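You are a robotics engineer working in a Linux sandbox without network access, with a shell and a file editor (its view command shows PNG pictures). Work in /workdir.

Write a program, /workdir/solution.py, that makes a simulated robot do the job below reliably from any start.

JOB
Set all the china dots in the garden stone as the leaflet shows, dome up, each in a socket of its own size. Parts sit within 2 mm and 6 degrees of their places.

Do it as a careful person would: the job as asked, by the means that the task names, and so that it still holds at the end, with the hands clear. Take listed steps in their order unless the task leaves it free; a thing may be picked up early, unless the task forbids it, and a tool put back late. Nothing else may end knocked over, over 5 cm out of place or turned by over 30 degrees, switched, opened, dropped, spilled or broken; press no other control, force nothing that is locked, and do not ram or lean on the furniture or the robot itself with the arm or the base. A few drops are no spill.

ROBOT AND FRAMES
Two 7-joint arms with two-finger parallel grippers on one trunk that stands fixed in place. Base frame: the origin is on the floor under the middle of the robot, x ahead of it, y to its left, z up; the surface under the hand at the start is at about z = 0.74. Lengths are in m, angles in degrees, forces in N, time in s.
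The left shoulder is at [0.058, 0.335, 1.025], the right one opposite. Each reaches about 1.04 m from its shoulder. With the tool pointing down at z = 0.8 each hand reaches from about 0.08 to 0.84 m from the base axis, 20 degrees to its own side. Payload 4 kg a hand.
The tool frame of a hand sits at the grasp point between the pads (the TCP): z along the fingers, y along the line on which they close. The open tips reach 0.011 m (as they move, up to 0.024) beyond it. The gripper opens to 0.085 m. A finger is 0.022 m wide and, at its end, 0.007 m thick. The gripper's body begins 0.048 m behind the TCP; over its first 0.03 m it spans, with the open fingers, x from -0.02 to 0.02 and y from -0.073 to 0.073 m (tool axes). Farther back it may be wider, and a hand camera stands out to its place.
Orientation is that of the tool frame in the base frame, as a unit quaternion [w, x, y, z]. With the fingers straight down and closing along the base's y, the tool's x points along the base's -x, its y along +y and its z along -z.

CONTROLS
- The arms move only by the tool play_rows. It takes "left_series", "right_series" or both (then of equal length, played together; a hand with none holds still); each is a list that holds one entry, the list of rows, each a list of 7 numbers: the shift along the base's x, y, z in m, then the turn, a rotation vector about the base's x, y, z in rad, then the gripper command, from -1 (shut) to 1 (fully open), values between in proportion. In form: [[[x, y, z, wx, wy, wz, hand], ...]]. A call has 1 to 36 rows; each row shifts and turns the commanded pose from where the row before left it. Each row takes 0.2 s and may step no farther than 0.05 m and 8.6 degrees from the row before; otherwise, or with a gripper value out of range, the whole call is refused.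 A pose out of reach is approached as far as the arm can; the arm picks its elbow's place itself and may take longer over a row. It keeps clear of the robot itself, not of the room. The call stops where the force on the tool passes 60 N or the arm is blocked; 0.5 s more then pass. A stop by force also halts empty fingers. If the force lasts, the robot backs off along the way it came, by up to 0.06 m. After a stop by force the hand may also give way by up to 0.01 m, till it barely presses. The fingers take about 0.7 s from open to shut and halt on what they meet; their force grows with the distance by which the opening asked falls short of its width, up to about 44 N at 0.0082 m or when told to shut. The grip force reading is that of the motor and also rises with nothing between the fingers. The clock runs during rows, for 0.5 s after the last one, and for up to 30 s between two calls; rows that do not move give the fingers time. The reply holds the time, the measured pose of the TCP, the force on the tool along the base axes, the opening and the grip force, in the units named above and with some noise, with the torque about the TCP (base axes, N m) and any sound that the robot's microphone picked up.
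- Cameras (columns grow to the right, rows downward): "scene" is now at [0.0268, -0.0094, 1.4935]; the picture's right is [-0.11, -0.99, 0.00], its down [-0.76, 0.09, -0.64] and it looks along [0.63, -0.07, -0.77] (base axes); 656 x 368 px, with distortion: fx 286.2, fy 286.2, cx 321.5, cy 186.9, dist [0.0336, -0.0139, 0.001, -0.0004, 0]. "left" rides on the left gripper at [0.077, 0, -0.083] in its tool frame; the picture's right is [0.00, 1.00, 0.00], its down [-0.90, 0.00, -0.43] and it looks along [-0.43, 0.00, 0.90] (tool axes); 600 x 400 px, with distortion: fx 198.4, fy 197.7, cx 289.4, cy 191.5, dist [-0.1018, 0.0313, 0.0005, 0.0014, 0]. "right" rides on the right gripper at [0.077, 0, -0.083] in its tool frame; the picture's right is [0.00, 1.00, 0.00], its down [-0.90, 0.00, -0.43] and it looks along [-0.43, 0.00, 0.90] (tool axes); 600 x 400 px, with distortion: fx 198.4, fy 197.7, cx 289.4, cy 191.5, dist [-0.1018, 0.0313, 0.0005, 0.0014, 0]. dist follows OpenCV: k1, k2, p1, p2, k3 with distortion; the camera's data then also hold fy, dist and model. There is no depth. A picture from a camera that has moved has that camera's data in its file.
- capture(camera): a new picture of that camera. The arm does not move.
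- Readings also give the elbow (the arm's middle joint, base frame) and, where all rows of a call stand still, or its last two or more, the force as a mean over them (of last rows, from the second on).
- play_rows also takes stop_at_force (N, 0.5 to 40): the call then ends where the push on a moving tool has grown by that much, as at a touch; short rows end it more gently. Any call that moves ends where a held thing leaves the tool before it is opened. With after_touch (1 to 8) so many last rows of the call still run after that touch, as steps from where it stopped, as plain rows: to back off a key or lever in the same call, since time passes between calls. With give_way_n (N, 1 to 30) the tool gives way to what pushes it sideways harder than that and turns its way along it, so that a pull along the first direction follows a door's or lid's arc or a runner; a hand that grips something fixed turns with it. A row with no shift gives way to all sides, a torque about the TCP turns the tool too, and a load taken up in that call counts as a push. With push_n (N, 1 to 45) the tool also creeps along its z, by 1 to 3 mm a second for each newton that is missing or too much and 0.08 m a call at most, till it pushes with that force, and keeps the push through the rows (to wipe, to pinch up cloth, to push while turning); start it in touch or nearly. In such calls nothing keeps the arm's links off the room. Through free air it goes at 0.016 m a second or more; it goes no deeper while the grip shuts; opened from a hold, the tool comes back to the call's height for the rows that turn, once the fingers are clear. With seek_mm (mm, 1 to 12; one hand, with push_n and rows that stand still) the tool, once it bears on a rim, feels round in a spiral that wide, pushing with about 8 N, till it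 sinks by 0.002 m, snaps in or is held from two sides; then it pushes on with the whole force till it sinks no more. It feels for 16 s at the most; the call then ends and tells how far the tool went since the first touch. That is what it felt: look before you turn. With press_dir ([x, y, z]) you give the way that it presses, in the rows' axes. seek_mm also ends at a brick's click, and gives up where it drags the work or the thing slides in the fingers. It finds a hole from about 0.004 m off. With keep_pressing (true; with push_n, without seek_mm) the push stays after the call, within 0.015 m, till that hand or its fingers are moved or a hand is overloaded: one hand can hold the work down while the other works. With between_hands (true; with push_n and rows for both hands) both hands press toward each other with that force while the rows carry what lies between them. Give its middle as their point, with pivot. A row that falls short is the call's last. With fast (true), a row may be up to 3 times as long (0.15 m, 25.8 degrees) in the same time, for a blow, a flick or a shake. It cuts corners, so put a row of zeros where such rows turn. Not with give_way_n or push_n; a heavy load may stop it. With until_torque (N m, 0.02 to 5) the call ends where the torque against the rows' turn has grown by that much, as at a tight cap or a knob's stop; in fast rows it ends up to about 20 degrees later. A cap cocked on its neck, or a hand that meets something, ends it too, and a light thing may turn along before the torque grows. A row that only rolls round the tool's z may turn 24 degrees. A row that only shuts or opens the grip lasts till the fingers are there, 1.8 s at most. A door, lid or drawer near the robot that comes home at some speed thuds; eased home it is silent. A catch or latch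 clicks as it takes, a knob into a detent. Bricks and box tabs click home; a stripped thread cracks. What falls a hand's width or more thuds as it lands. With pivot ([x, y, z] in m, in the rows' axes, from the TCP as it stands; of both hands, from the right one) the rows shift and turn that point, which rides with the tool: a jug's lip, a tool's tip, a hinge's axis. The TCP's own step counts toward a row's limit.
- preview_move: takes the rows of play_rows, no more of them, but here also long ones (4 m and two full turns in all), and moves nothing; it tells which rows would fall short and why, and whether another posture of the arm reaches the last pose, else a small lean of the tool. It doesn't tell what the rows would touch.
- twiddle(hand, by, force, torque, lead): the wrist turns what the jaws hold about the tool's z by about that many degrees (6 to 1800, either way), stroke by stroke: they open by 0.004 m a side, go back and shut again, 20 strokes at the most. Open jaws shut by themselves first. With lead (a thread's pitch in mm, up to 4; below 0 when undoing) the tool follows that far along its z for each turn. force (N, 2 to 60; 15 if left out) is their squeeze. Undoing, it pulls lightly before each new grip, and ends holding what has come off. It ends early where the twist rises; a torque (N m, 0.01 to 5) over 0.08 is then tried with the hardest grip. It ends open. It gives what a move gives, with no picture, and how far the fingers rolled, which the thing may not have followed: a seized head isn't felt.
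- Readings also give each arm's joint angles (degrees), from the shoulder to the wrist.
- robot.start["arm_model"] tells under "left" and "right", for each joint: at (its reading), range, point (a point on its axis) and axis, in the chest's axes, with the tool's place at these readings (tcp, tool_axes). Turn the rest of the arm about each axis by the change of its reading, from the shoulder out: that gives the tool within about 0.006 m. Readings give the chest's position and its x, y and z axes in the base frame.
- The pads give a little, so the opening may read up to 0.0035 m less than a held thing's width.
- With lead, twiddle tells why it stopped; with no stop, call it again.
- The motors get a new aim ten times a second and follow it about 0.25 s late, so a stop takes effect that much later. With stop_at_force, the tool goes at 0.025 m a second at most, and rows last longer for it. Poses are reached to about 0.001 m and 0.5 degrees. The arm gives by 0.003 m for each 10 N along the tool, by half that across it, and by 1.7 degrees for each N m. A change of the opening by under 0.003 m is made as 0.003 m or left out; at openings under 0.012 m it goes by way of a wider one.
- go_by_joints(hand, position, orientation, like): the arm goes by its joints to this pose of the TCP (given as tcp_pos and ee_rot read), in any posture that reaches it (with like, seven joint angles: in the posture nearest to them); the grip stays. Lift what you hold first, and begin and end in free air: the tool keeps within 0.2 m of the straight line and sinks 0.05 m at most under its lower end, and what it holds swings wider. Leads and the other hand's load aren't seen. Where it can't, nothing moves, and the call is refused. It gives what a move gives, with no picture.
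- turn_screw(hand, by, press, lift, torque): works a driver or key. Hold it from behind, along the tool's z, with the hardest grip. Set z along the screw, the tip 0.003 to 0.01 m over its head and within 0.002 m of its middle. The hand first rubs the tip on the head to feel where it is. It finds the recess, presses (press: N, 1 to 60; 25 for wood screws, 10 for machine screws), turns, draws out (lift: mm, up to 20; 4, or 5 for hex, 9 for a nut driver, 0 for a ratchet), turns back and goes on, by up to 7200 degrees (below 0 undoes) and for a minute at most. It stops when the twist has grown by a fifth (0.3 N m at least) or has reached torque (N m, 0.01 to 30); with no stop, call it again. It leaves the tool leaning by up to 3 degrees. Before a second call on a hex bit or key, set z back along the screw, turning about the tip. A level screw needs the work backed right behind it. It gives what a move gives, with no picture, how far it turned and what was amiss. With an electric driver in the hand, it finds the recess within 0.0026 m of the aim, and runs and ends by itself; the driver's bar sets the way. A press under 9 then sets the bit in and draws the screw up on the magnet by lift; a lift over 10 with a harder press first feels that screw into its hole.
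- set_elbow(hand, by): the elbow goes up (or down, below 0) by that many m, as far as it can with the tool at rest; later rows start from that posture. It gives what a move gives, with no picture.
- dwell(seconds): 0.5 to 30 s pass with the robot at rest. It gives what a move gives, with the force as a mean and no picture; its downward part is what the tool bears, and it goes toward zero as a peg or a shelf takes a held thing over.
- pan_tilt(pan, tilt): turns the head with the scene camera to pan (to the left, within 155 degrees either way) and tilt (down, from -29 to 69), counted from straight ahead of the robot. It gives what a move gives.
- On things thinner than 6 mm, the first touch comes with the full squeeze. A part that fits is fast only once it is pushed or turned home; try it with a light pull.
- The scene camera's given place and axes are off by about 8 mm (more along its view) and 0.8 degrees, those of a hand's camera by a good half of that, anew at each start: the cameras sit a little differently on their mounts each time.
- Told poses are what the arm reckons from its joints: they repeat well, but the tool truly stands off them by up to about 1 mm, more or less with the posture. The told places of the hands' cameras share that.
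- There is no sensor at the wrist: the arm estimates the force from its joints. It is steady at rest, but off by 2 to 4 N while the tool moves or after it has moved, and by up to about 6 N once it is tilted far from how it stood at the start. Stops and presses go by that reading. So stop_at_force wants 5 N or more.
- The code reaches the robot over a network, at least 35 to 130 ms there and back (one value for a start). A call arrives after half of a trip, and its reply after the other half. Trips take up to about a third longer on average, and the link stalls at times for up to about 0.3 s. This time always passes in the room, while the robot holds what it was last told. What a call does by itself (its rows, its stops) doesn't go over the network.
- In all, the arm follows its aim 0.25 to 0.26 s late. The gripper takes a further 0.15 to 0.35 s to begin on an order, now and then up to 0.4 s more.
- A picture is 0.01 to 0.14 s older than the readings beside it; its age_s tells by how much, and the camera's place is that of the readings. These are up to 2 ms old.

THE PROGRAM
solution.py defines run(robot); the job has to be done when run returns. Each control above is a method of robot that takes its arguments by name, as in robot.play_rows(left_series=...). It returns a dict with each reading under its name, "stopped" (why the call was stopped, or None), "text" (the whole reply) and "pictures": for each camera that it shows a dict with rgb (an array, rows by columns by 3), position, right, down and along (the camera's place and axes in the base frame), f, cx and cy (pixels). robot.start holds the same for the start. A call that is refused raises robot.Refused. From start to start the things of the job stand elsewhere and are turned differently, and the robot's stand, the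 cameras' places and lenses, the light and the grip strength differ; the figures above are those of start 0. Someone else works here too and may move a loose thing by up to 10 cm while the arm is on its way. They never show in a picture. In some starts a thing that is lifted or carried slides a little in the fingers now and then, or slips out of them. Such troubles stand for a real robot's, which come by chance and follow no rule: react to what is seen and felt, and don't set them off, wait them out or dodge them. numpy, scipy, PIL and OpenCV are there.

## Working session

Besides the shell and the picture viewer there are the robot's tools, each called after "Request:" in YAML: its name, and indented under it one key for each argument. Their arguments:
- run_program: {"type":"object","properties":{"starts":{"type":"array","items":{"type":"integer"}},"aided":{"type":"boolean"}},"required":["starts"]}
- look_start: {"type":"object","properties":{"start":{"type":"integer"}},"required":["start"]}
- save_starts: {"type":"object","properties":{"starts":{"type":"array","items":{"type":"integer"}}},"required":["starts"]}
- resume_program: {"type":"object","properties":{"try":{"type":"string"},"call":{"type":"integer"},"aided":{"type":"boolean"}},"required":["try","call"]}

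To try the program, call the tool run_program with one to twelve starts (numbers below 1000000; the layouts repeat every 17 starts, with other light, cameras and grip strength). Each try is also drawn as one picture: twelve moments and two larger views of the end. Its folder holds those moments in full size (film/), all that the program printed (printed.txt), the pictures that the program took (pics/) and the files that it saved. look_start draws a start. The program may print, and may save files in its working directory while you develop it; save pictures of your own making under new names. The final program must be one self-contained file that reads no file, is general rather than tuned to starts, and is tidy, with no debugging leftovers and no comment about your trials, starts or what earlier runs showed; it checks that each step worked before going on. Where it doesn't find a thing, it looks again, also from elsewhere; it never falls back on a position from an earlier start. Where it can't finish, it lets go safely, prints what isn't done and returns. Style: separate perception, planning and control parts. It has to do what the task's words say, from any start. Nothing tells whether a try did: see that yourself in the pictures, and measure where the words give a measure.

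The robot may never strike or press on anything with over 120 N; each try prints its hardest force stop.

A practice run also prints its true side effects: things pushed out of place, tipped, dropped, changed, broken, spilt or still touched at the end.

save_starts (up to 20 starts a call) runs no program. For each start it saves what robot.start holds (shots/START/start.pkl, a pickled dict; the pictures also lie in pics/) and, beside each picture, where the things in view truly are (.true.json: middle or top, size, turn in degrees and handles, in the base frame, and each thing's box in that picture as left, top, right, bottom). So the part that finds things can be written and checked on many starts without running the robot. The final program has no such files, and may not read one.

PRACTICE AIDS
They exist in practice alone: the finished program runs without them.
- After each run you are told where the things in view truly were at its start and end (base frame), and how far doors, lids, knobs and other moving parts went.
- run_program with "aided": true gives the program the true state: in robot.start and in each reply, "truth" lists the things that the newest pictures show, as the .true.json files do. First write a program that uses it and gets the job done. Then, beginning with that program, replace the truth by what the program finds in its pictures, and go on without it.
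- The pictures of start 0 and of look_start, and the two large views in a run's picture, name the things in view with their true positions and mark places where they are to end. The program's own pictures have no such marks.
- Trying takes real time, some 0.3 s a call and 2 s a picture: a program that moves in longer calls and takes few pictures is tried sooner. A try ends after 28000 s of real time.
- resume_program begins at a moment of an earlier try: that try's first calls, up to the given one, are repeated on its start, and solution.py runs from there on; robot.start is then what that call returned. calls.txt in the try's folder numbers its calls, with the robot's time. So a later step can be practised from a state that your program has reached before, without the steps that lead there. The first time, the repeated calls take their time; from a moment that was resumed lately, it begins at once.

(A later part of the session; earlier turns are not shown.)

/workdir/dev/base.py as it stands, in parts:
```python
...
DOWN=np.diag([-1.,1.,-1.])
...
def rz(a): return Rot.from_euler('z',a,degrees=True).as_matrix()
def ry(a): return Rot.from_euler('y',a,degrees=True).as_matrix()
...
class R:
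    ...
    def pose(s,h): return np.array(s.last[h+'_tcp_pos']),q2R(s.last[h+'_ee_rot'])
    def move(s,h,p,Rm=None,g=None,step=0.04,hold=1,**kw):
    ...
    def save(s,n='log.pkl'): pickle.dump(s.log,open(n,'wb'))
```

View /tmp/a.png

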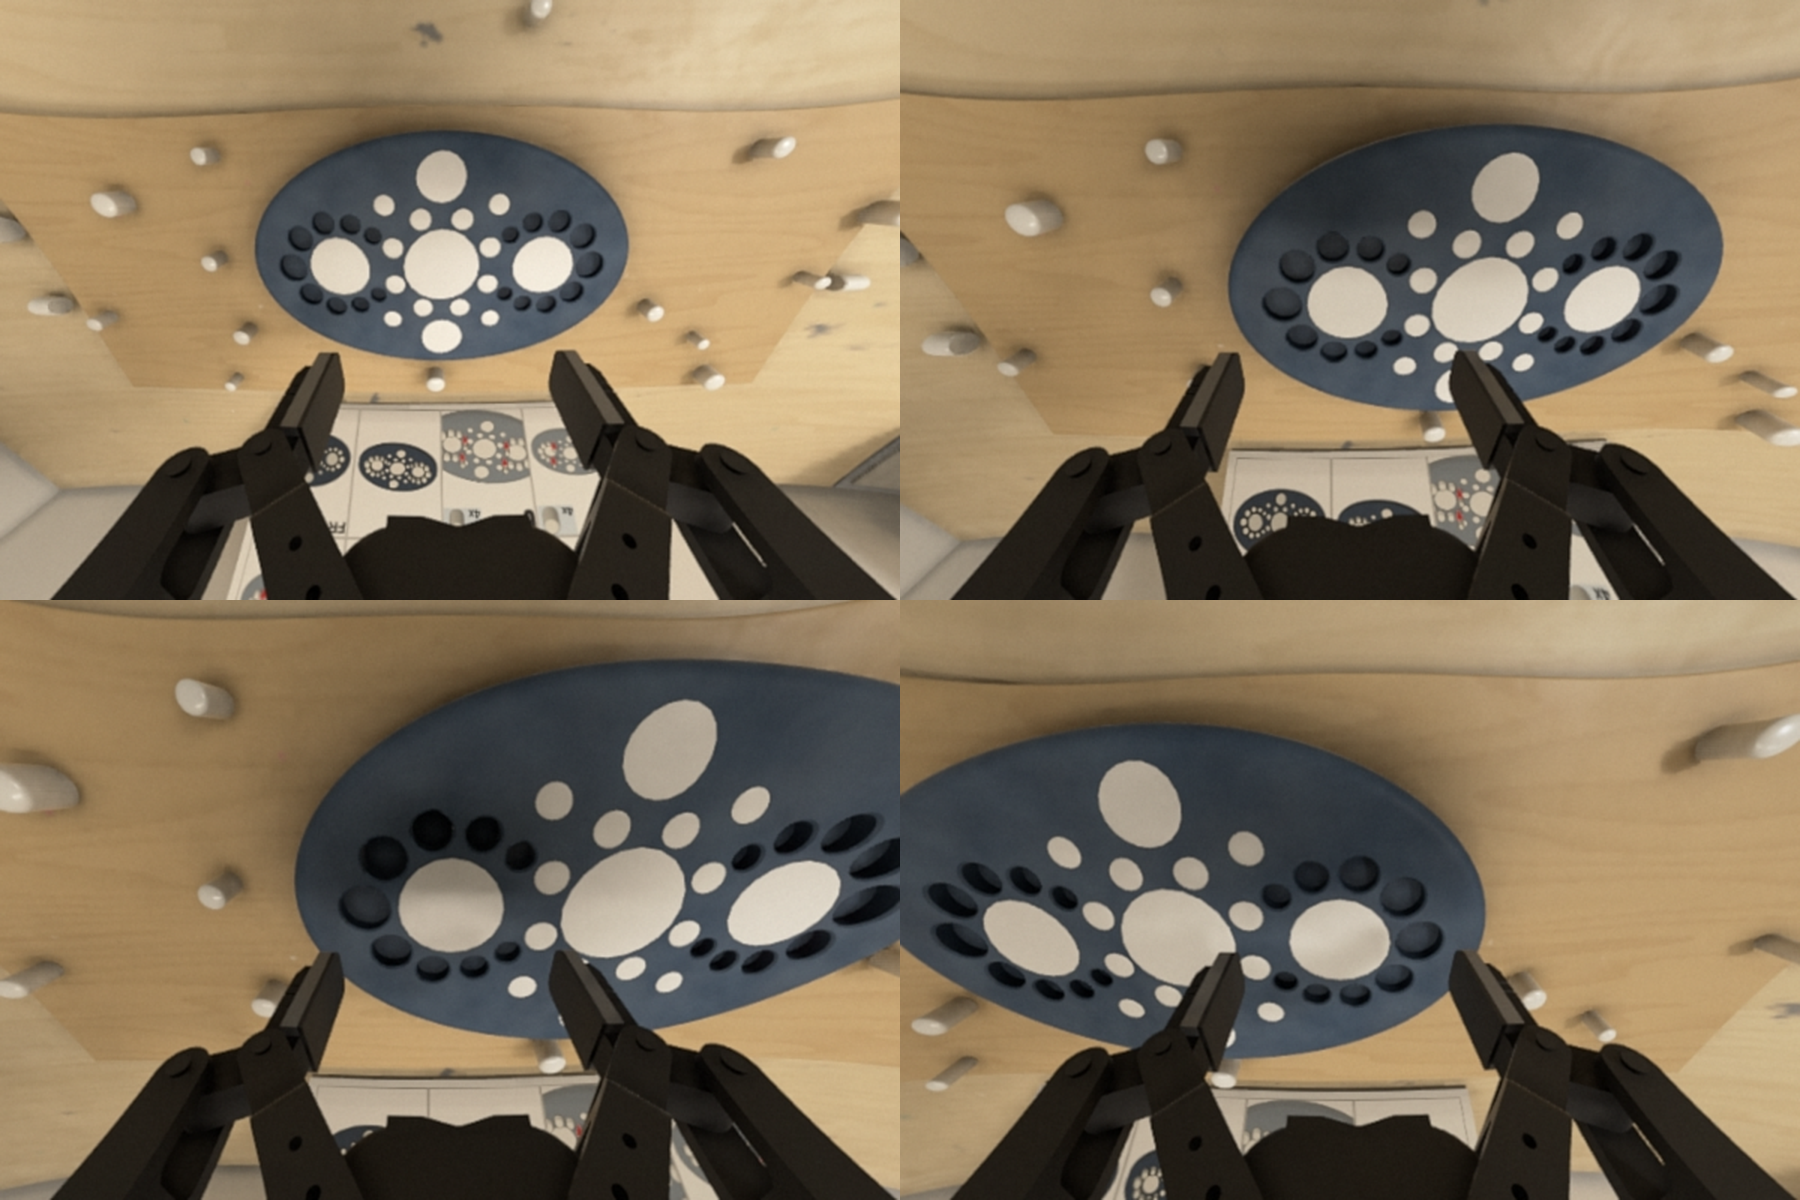

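View /tmp/b.png

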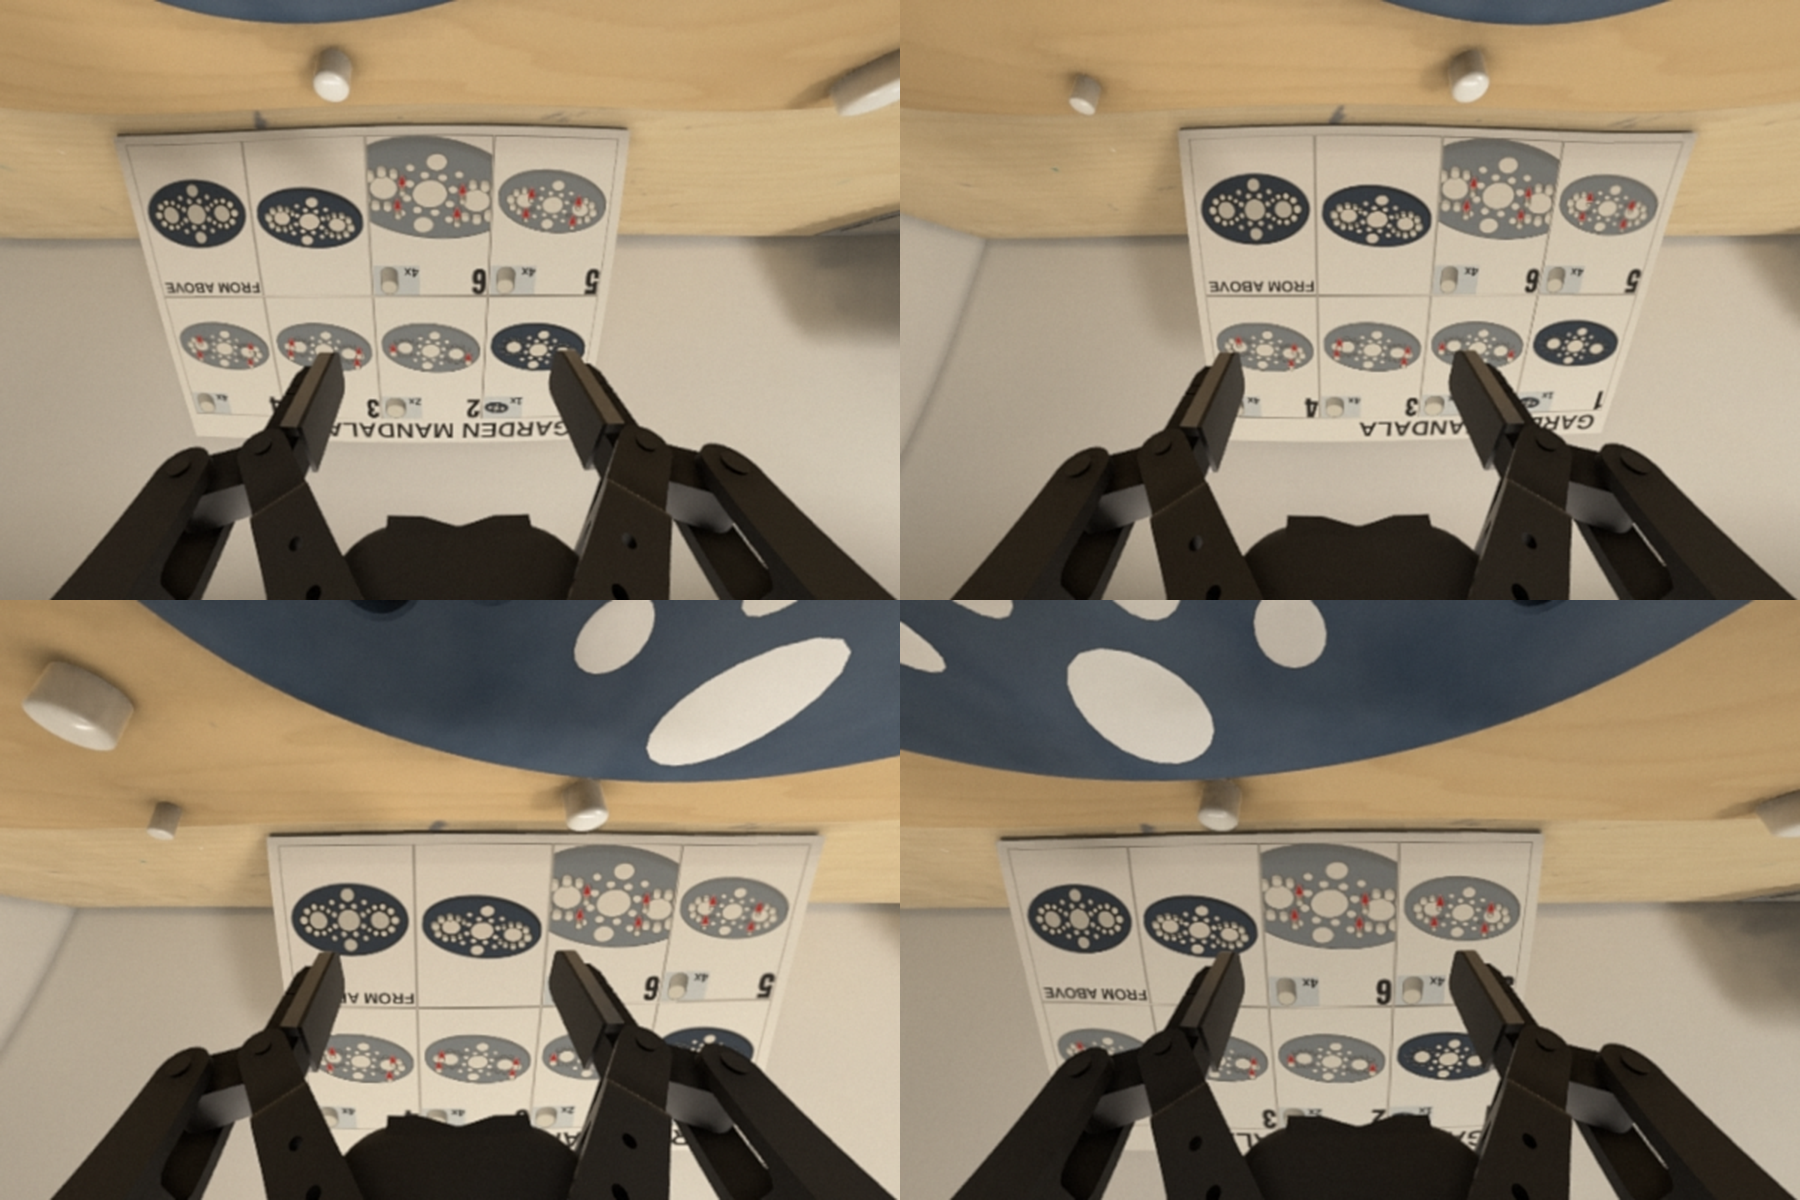

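View /tmp/c.png

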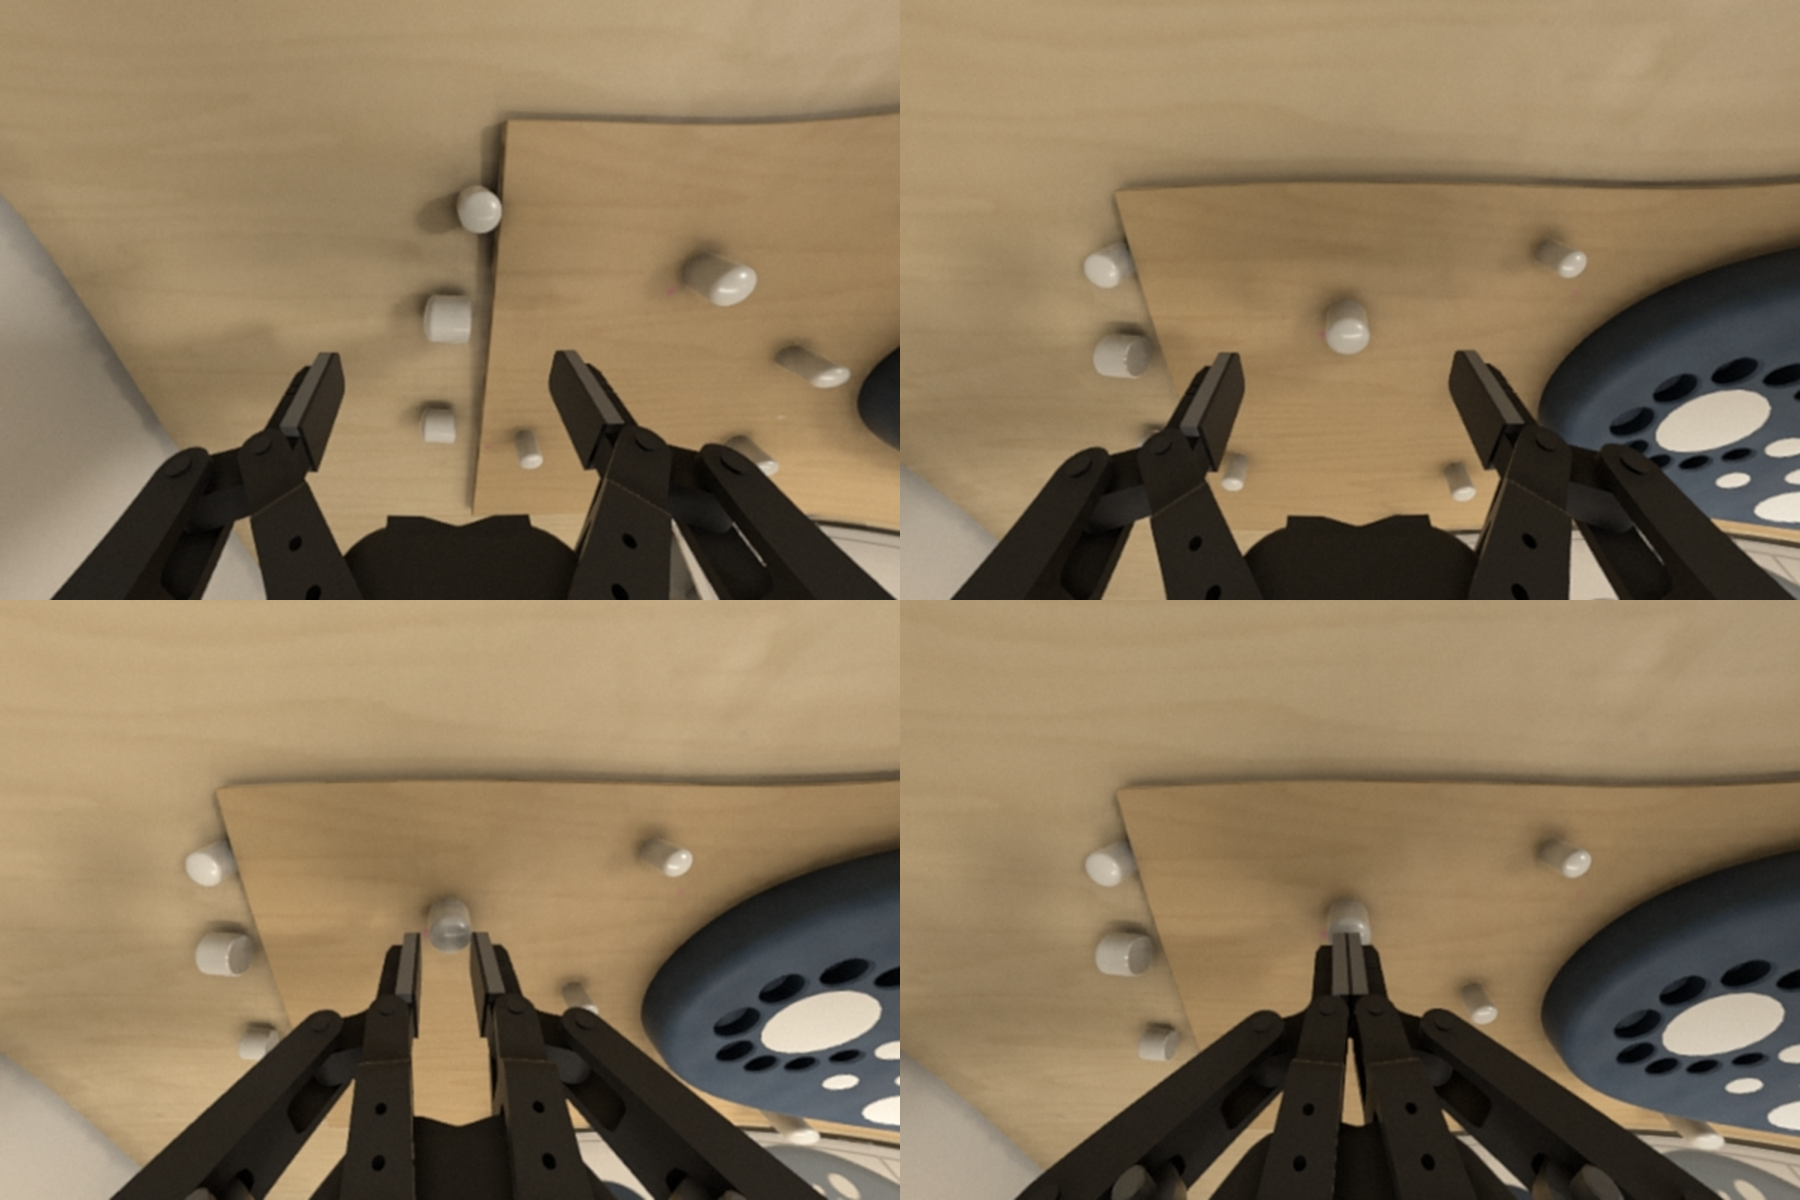

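```bash
cd /workdir; python3 - <<'E'
import pickle,numpy as np,cv2
L=pickle.load(open('runs/003_start0/log.pkl','rb'))
P=[l['pictures']['right'] for l in L]
print({k:v for k,v in P[0].items() if k!='rgb'})
def crop(i,u,v,r=28,s=400):
    return cv2.resize(P[i]['rgb'][max(0,v-r):v+r,max(0,u-r):u+r][::-1,::-1],(s,s),interpolation=cv2.INTER_CUBIC)
a=np.hstack([crop(10,298,213),crop(10,319,140),crop(11,148,236),crop(11,298,218)])
b=np.hstack([crop(5,222,50),crop(7,52,70,45),crop(2,300,170,45),crop(2,255,215,45)])
c=np.hstack([crop(7,400,200,50),crop(7,320,218,50),crop(7,233,213,50),crop(5,285,232,45)])
cv2.imwrite('/tmp/a.png',np.vstack([a,b,c])[:,:,::-1])
E
```

```text
{'position': array([ 0.583 , -0.0898,  1.0126]), 'right': array([ 9.0e-04,  1.0e+00, -1.9e-03]), 'down': array([ 9.036e-01, -1.000e-04,  4.285e-01]), 'along': array([ 0.4285, -0.0021, -0.9036]), 'f': 198.4, 'cx': 289.4, 'cy': 191.5, 'fy': 197.7, 'dist': array([-0.1018,  0.0313,  0.0005,  0.0014,  0.    ]), 'model': 'radial', 'age_s': 0.043}
```

View /tmp/a.png

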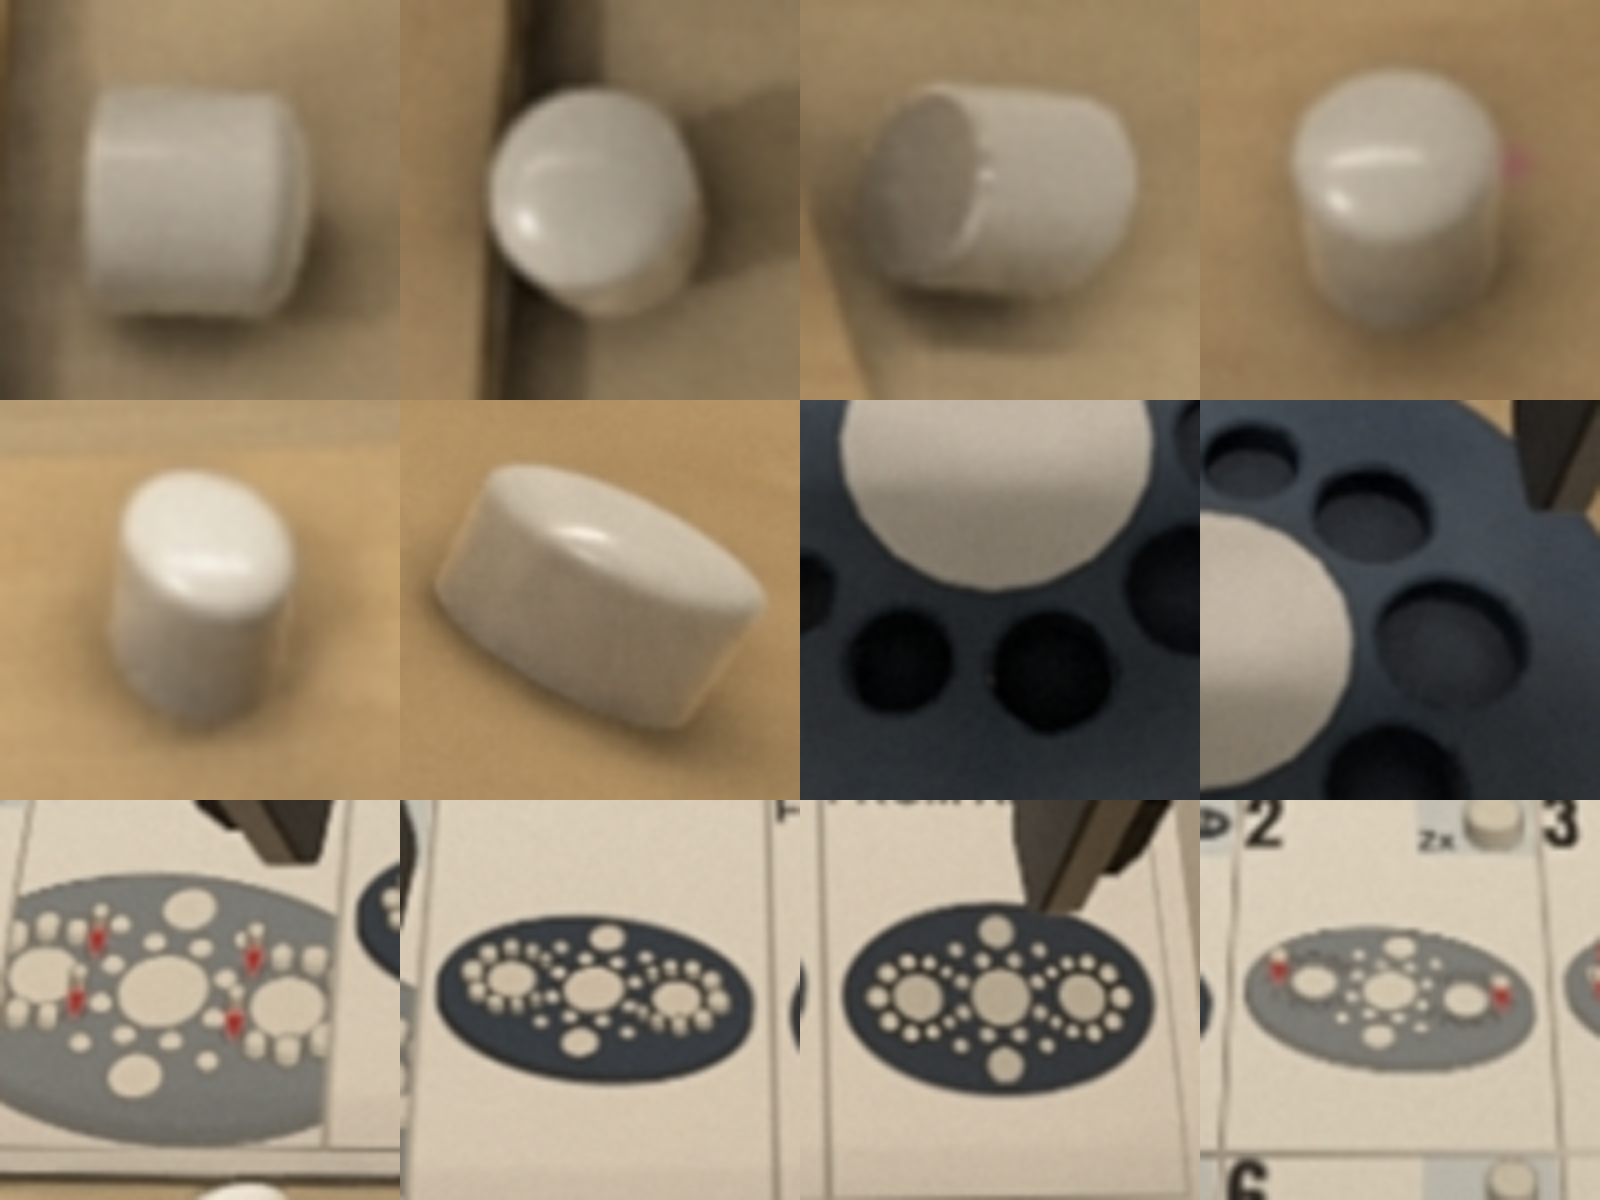

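```bash
cd /workdir; python3 - <<'E'
import pickle,numpy as np,cv2
ims=[]
for s in range(1,17):
    d=pickle.load(open(f'shots/{s}/start.pkl','rb'));p=d['pictures']['scene']
    ims.append(p['rgb'][30:290,100:560])
    print(s,p['rgb'].shape,p['f'],d['pictures']['left']['f'],d['pictures']['right']['f'],d['pictures']['left']['dist'][:2],np.round(d['chest position'],3),d['head pan, tilt'],d['left_tcp_pos'],d['right_tcp_pos'])
cv2.imwrite('/tmp/a.png',np.vstack([np.hstack(ims[i*4:i*4+4]) for i in range(4)])[:,:,::-1])
E
```

```text
1 (368, 656, 3) 282.7 198.4 198.4 [-0.1018  0.0313] [ 0.    -0.     1.025] [-2.2, 52.3] [0.4212, 0.1849, 1.0682] [0.5225, -0.1475, 1.0038]
2 (368, 656, 3) 294.1 198.4 198.4 [-0.1018  0.0313] [-0.     0.     1.025] [1.6, 60.1] [0.503, 0.2054, 1.0421] [0.4221, -0.1822, 1.0805]
3 (368, 656, 3) 300.8 198.4 198.4 [-0.1018  0.0313] [-0.     0.     1.025] [-9.6, 55.4] [0.5066, 0.197, 1.0333] [0.4765, -0.2617, 1.0648]
4 (368, 656, 3) 243.8 198.4 198.4 [-0.1018  0.0313] [ 0.    -0.     1.025] [-0.5, 53.8] [0.4209, 0.1859, 1.0815] [0.519, -0.1602, 1.0413]
5 (368, 656, 3) 236.0 198.4 198.4 [-0.1018  0.0313] [-0.     0.     1.025] [4.3, 52.6] [0.5059, 0.3694, 1.0317] [0.4448, -0.1168, 1.0773]
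6 (368, 656, 3) 251.5 198.4 198.4 [-0.1018  0.0313] [-0.    -0.     1.025] [4.4, 55.6] [0.5084, 0.1917, 1.0047] [0.5102, -0.1867, 1.0451]
7 (368, 656, 3) 252.5 198.4 198.4 [-0.1018  0.0313] [0.    0.    1.025] [3.9, 55.4] [0.4643, 0.2821, 1.0674] [0.4402, -0.1317, 1.0922]
8 (368, 656, 3) 251.1 198.4 198.4 [-0.1018  0.0313] [0.    0.    1.025] [-4.2, 57.0] [0.4827, 0.2503, 1.0359] [0.4969, -0.2201, 1.0461]
9 (368, 656, 3) 284.8 198.4 198.4 [-0.1018  0.0313] [-0.    -0.     1.025] [-4.8, 52.5] [0.4634, 0.2834, 1.064] [0.4333, -0.1554, 1.098]
10 (368, 656, 3) 234.1 198.4 198.4 [-0.1018  0.0313] [0.    0.    1.025] [-12.3, 54.1] [0.5085, 0.1913, 1.0431] [0.4868, -0.2425, 1.0151]
11 (368, 656, 3) 276.0 198.4 198.4 [-0.1018  0.0313] [0.    0.    1.025] [0.6, 56.1] [0.5012, 0.2092, 0.9948] [0.4386, -0.1385, 1.0927]
12 (368, 656, 3) 273.3 198.4 198.4 [-0.1018  0.0313] [0.    0.    1.025] [-11.8, 46.1] [0.4357, 0.1439, 1.077] [0.4822, -0.2508, 1.014]
13 (368, 656, 3) 234.3 198.4 198.4 [-0.1018  0.0313] [ 0.    -0.     1.025] [-5.2, 55.4] [0.4264, 0.1725, 1.0942] [0.4344, -0.152, 1.077]
14 (368, 656, 3) 257.8 198.4 198.4 [-0.1018  0.0313] [-0.     0.     1.025] [-27.7, 57.7] [0.5194, 0.1606, 1.0347] [0.4796, -0.2559, 1.05]
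15 (368, 656, 3) 270.5 198.4 198.4 [-0.1018  0.0313] [-0.     0.     1.025] [-7.8, 53.4] [0.4385, 0.1377, 1.0837] [0.4323, -0.3306, 1.0912]
16 (368, 656, 3) 246.7 198.4 198.4 [-0.1018  0.0313] [ 0.    -0.     1.025] [-2.5, 53.7] [0.4272, 0.1694, 1.0879] [0.4837, -0.2475, 1.0451]
```

View /tmp/a.png

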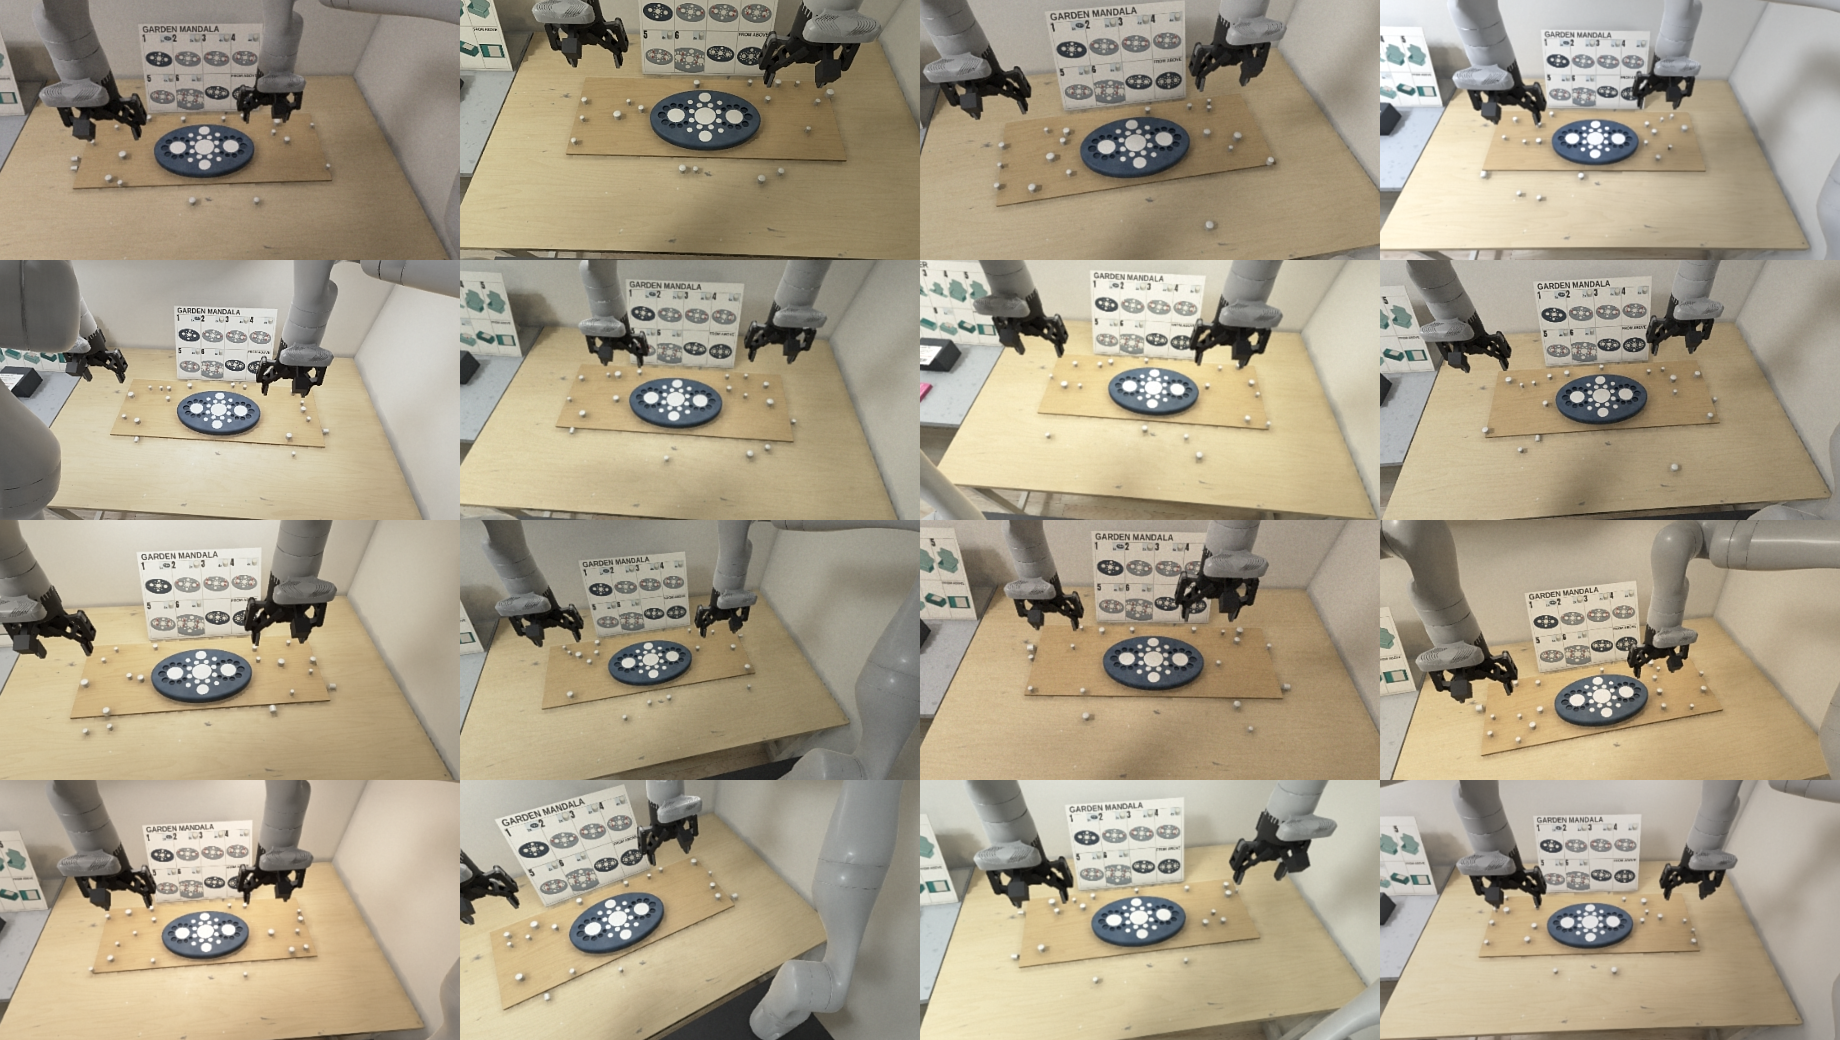

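```bash
cd /workdir; cat > dev/e2.py <<'E'
def run(robot):
    a=R(robot)
    def cap(h):
        r=a.cap(h); r['state']={k:v for k,v in a.last.items() if k!='pictures'}
        print('   J',a.last[h+'_joint angles'],a.last[h+'_elbow'])
        return r
    def raw(h,rows,**kw):
        a.last=robot.play_rows(**{h+'_series':[[[float(x) for x in r] for r in rows]]},**kw)
        p,Rm=a.pose(h); print('  raw',np.round(np.sum(rows,0)[:3]*1e3,2),np.round(p*1e3,1),np.round(np.degrees(Rot.from_matrix(Rm@DOWN.T).as_rotvec()),2),a.last['stopped'],a.last[h+'_contact_force'],a.last[h+'_opening'],a.last['clock'])
    c=np.array([0.68,-0.10,0])
    a.move('left',[0.45,0.40,1.0],DOWN)
    for h,oth in (('right',[0.45,-0.45,1.0]),('left',None)):
        for dx,dy,z,yaw,tilt in [(0,0,.93,0,0),(0.03,0,.86,0,0),(0.03,-.08,.83,0,0),(0.03,.08,.83,0,0),(0,0,.88,20,0),(0,0,.88,-30,0),(0,0.03,.86,-70,0),(0,-0.03,.86,70,0),(0.0,0,.88,0,20),(0.04,0,.88,0,-20)]:
            Rm=rz(yaw)@ry(tilt)@DOWN
            a.move(h,c+[dx,dy,z],Rm); r=cap(h)
            if 'truth' in r: print([t['name'] for t in r['truth'] ] if isinstance(r['truth'],list) else r['truth'])
        a.move(h,c+[0,0,.88],DOWN)
        if oth: a.move(h,oth,DOWN)
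    a.move('left',[0.45,0.40,1.0],DOWN)
    h='right'
    a.move(h,[0.68,-0.19,0.84],DOWN,g=-0.5,hold=5)
    g=-0.5
    for d in [(0,0,0),(0,0,0),(1,0,0),(0,0,0),(0.3,0,0),(0.3,0,0),(0.3,0,0),(0,0.5,0),(0,-0.5,0),(0,-0.5,0),(0,0,-5),(0,0,-5),(0,0,-5),(0,0,0)]:
        raw(h,[[*(np.array(d)*1e-3),0,0,0,g]])
    raw(h,[[0,0,-0.002,0,0,0,g]]*20,stop_at_force=6); print(a.last['text'])
    raw(h,[[0,0,0,0,0,0,g]]*3)
    raw(h,[[0,0,0.001,0,0,0,g]]*1+[[0,0,0,0,0,0,g]]*3)
    raw(h,[[0,0,0.001,0,0,0,g]]*1+[[0,0,0,0,0,0,g]]*3)
    raw(h,[[0,0,0.001,0,0,0,g]]*1+[[0,0,0,0,0,0,g]]*3)
    a.move(h,[0.68,-0.19,0.84],DOWN)
    a.move(h,[0.62,-0.33,0.84],DOWN)
    a.move(h,[0.62,-0.33,0.785],DOWN)
    raw(h,[[0,0,-0.002,0,0,0,g]]*20,stop_at_force=6)
    raw(h,[[0,0,0,0,0,0,g]]*3)
    raw(h,[[0,0,0.001,0,0,0,g]]*1+[[0,0,0,0,0,0,g]]*3)
    raw(h,[[0,0,0.001,0,0,0,g]]*1+[[0,0,0,0,0,0,g]]*3)
    raw(h,[[0,0,0.001,0,0,0,g]]*1+[[0,0,0,0,0,0,g]]*3)
    a.move(h,[0.62,-0.33,0.84],DOWN)
    for s in (1,-1):
        print(robot.preview_move(right_series=[[[0,0,0,0,0,s*np.radians(15),g]]*22])['text'])
    a.save()
E
cat dev/base.py dev/e2.py > solution.py
```

```text
(no output)
```

Request:
run_program:
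  starts: [0]
  aided: true

```text
start 0: the program ran to its end; ended at 92 s after 76 calls; force stops 0; side effects: none; picture: runs/004_start0/film.png
truly, at the start (base frame, m): largest china dot middle [0.825, 0.231, 0.76], turned 19.0 degrees; largest china dot middle [0.64, -0.514, 0.751], turned 5.0 degrees; large china dot middle [0.632, 0.305, 0.76], turned -92.0 degrees; large china dot middle [0.816, -0.097, 0.76], turned 9.0 degrees; large china dot middle [0.724, -0.52, 0.75], turned -7.0 degrees; large china dot middle [0.615, -0.384, 0.76], turned -91.0 degrees; medium china dot middle [0.754, -0.299, 0.76], turned -101.0 degrees; medium china dot middle [0.584, -0.501, 0.751], turned 76.0 degrees; medium china dot middle [0.729, 0.124, 0.76], turned -90.0 degrees; medium china dot middle [0.704, 0.332, 0.749], turned -176.0 degrees; small china dot middle [0.738, -0.461, 0.76], turned -113.0 degrees; small china dot middle [0.671, -0.306, 0.76], turned -90.0 degrees; small china dot middle [0.576, 0.18, 0.76], turned -104.0 degrees; small china dot middle [0.487, -0.023, 0.751], turned 161.0 degrees; smallest china dot middle [0.579, -0.285, 0.759], turned 30.0 degrees; smallest china dot middle [0.769, 0.194, 0.759], turned -136.0 degrees
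truly, at the end (base frame, m): largest china dot middle [0.825, 0.231, 0.76], turned 19.0 degrees; largest china dot middle [0.64, -0.514, 0.751], turned 5.0 degrees; large china dot middle [0.632, 0.305, 0.76], turned -92.0 degrees; large china dot middle [0.816, -0.097, 0.76], turned 9.0 degrees; large china dot middle [0.724, -0.52, 0.75], turned -7.0 degrees; large china dot middle [0.615, -0.384, 0.76], turned -91.0 degrees; medium china dot middle [0.754, -0.299, 0.76], turned -101.0 degrees; medium china dot middle [0.584, -0.501, 0.751], turned 76.0 degrees; medium china dot middle [0.729, 0.124, 0.76], turned -90.0 degrees; medium china dot middle [0.704, 0.332, 0.749], turned -176.0 degrees; small china dot middle [0.738, -0.461, 0.76], turned -113.0 degrees; small china dot middle [0.671, -0.306, 0.76], turned -90.0 degrees; small china dot middle [0.576, 0.18, 0.76], turned -104.0 degrees; small china dot middle [0.487, -0.023, 0.751], turned 161.0 degrees; smallest china dot middle [0.579, -0.285, 0.759], turned 30.0 degrees; smallest china dot middle [0.769, 0.194, 0.759], turned -136.0 degrees
act_force: [-3.0, -0.6, -1.7]
left_moment: [-0.04, -0.48, -0.02]
left_opening: 0.0851
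left_gripper_force: 0.2
left_joint angles: [-42.9, 20.0, -44.1, 97.3, 15.0, 68.8, 175.0]
left_elbow: [0.157, 0.4301, 1.4218]
right_tcp_pos: [0.6817, -0.1909, 0.8003]
right_ee_rot: [-0.003, 0.002, 1.0, 0.001]
right_contact_force: [-0.1, -1.0, 1.6]
right_moment: [0.12, 0.13, -0.01]
right_opening: 0.0216
right_gripper_force: 0.5
right_joint angles: [-10.4, 78.2, -79.0, 56.8, 73.9, 87.7, 135.0]
right_elbow: [0.462, -0.4142, 1.117]
right joints allow a turn about the tool's z of: [360.0, -40.0]
chest position: [-0.0001, -0.0001, 1.0248]
chest axes: [[1.0, 0.0, 0.0], [0.0, 1.0, 0.0], [0.0, 0.0, 1.0]]
head pan, tilt: [-6.5, 50.3]
stopped in row 16 (right hand): the force on the tool changed by as much as was asked; the commanded pose now lies on the row's line, as far along as the tool got
  raw [0. 0. 0.] [ 681.8 -190.8  800.3] [ 0.11  0.23 -0.23] None [0.1, -0.8, 1.3] 0.0216 73.8
  raw [0. 0. 1.] [ 681.8 -190.9  801.1] [ 0.11  0.23 -0.23] None [0.1, 0.1, 0.8] 0.0216 75.3
  raw [0. 0. 1.] [ 682.  -190.8  802.5] [ 0.11  0.23 -0.23] None [-0.1, -0.9, -0.4] 0.0216 76.7
  raw [0. 0. 1.] [ 681.9 -190.8  803.5] [ 0.11  0.23 -0.23] None [-0.1, -0.2, -0.6] 0.0216 78.2
right to [ 0.68 -0.19  0.84] err [ 0.3 -0.2 -0.2] 0.5 None [1.0, -0.4, 0.0] 0.0216 [] 79.2
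right to [ 0.62 -0.33  0.84] err [-0.6 -0.7 -0.5] 0.2 None [0.8, -0.9, 0.2] 0.0216 [] 81.0
right to [ 0.62  -0.33   0.785] err [-0.3  0.4  0.1] 0.26 None [-1.4, -0.6, 0.3] 0.0216 [] 82.2
  raw [  0.   0. -40.] [ 620.4 -329.8  772.4] [-0.11  0.23  0.11] stopped in row 10 (right hand): the force on the tool changed by as much as was asked; the commanded pose now lies on the row's line, as far along as the tool got [-0.5, -0.4, 0.6] 0.0216 84.8
  raw [0. 0. 0.] [ 620.5 -329.8  772.4] [-0.11  0.23  0.11] None [-0.5, -0.4, 0.4] 0.0216 86.1
  raw [0. 0. 1.] [ 620.4 -329.8  773.4] [-0.11  0.11  0.  ] None [0.3, -1.0, -0.5] 0.0216 87.5
  raw [0. 0. 1.] [ 620.4 -329.8  774.7] [-0.11  0.11  0.  ] None [1.0, -0.5, -0.8] 0.0216 89.0
  raw [0. 0. 1.] [ 620.4 -329.8  775.5] [-0.11  0.11  0.  ] None [0.8, -0.5, -1.7] 0.0216 90.4
right to [ 0.62 -0.33  0.84] err [-0.2 -0.2  0.1] 0.11 None [-0.3, -0.7, -1.5] 0.0216 [] 91.6
right hand would fall short: row 4, 5, 6, 7, 8, 9, 10, 11, 12, 13, 14, 15 (row 4: joint 7 at its end (1 is at the shoulder); short by 0.0 m and 17.0 degrees; another posture of the arm reaches the last pose)
every row is in reach
```

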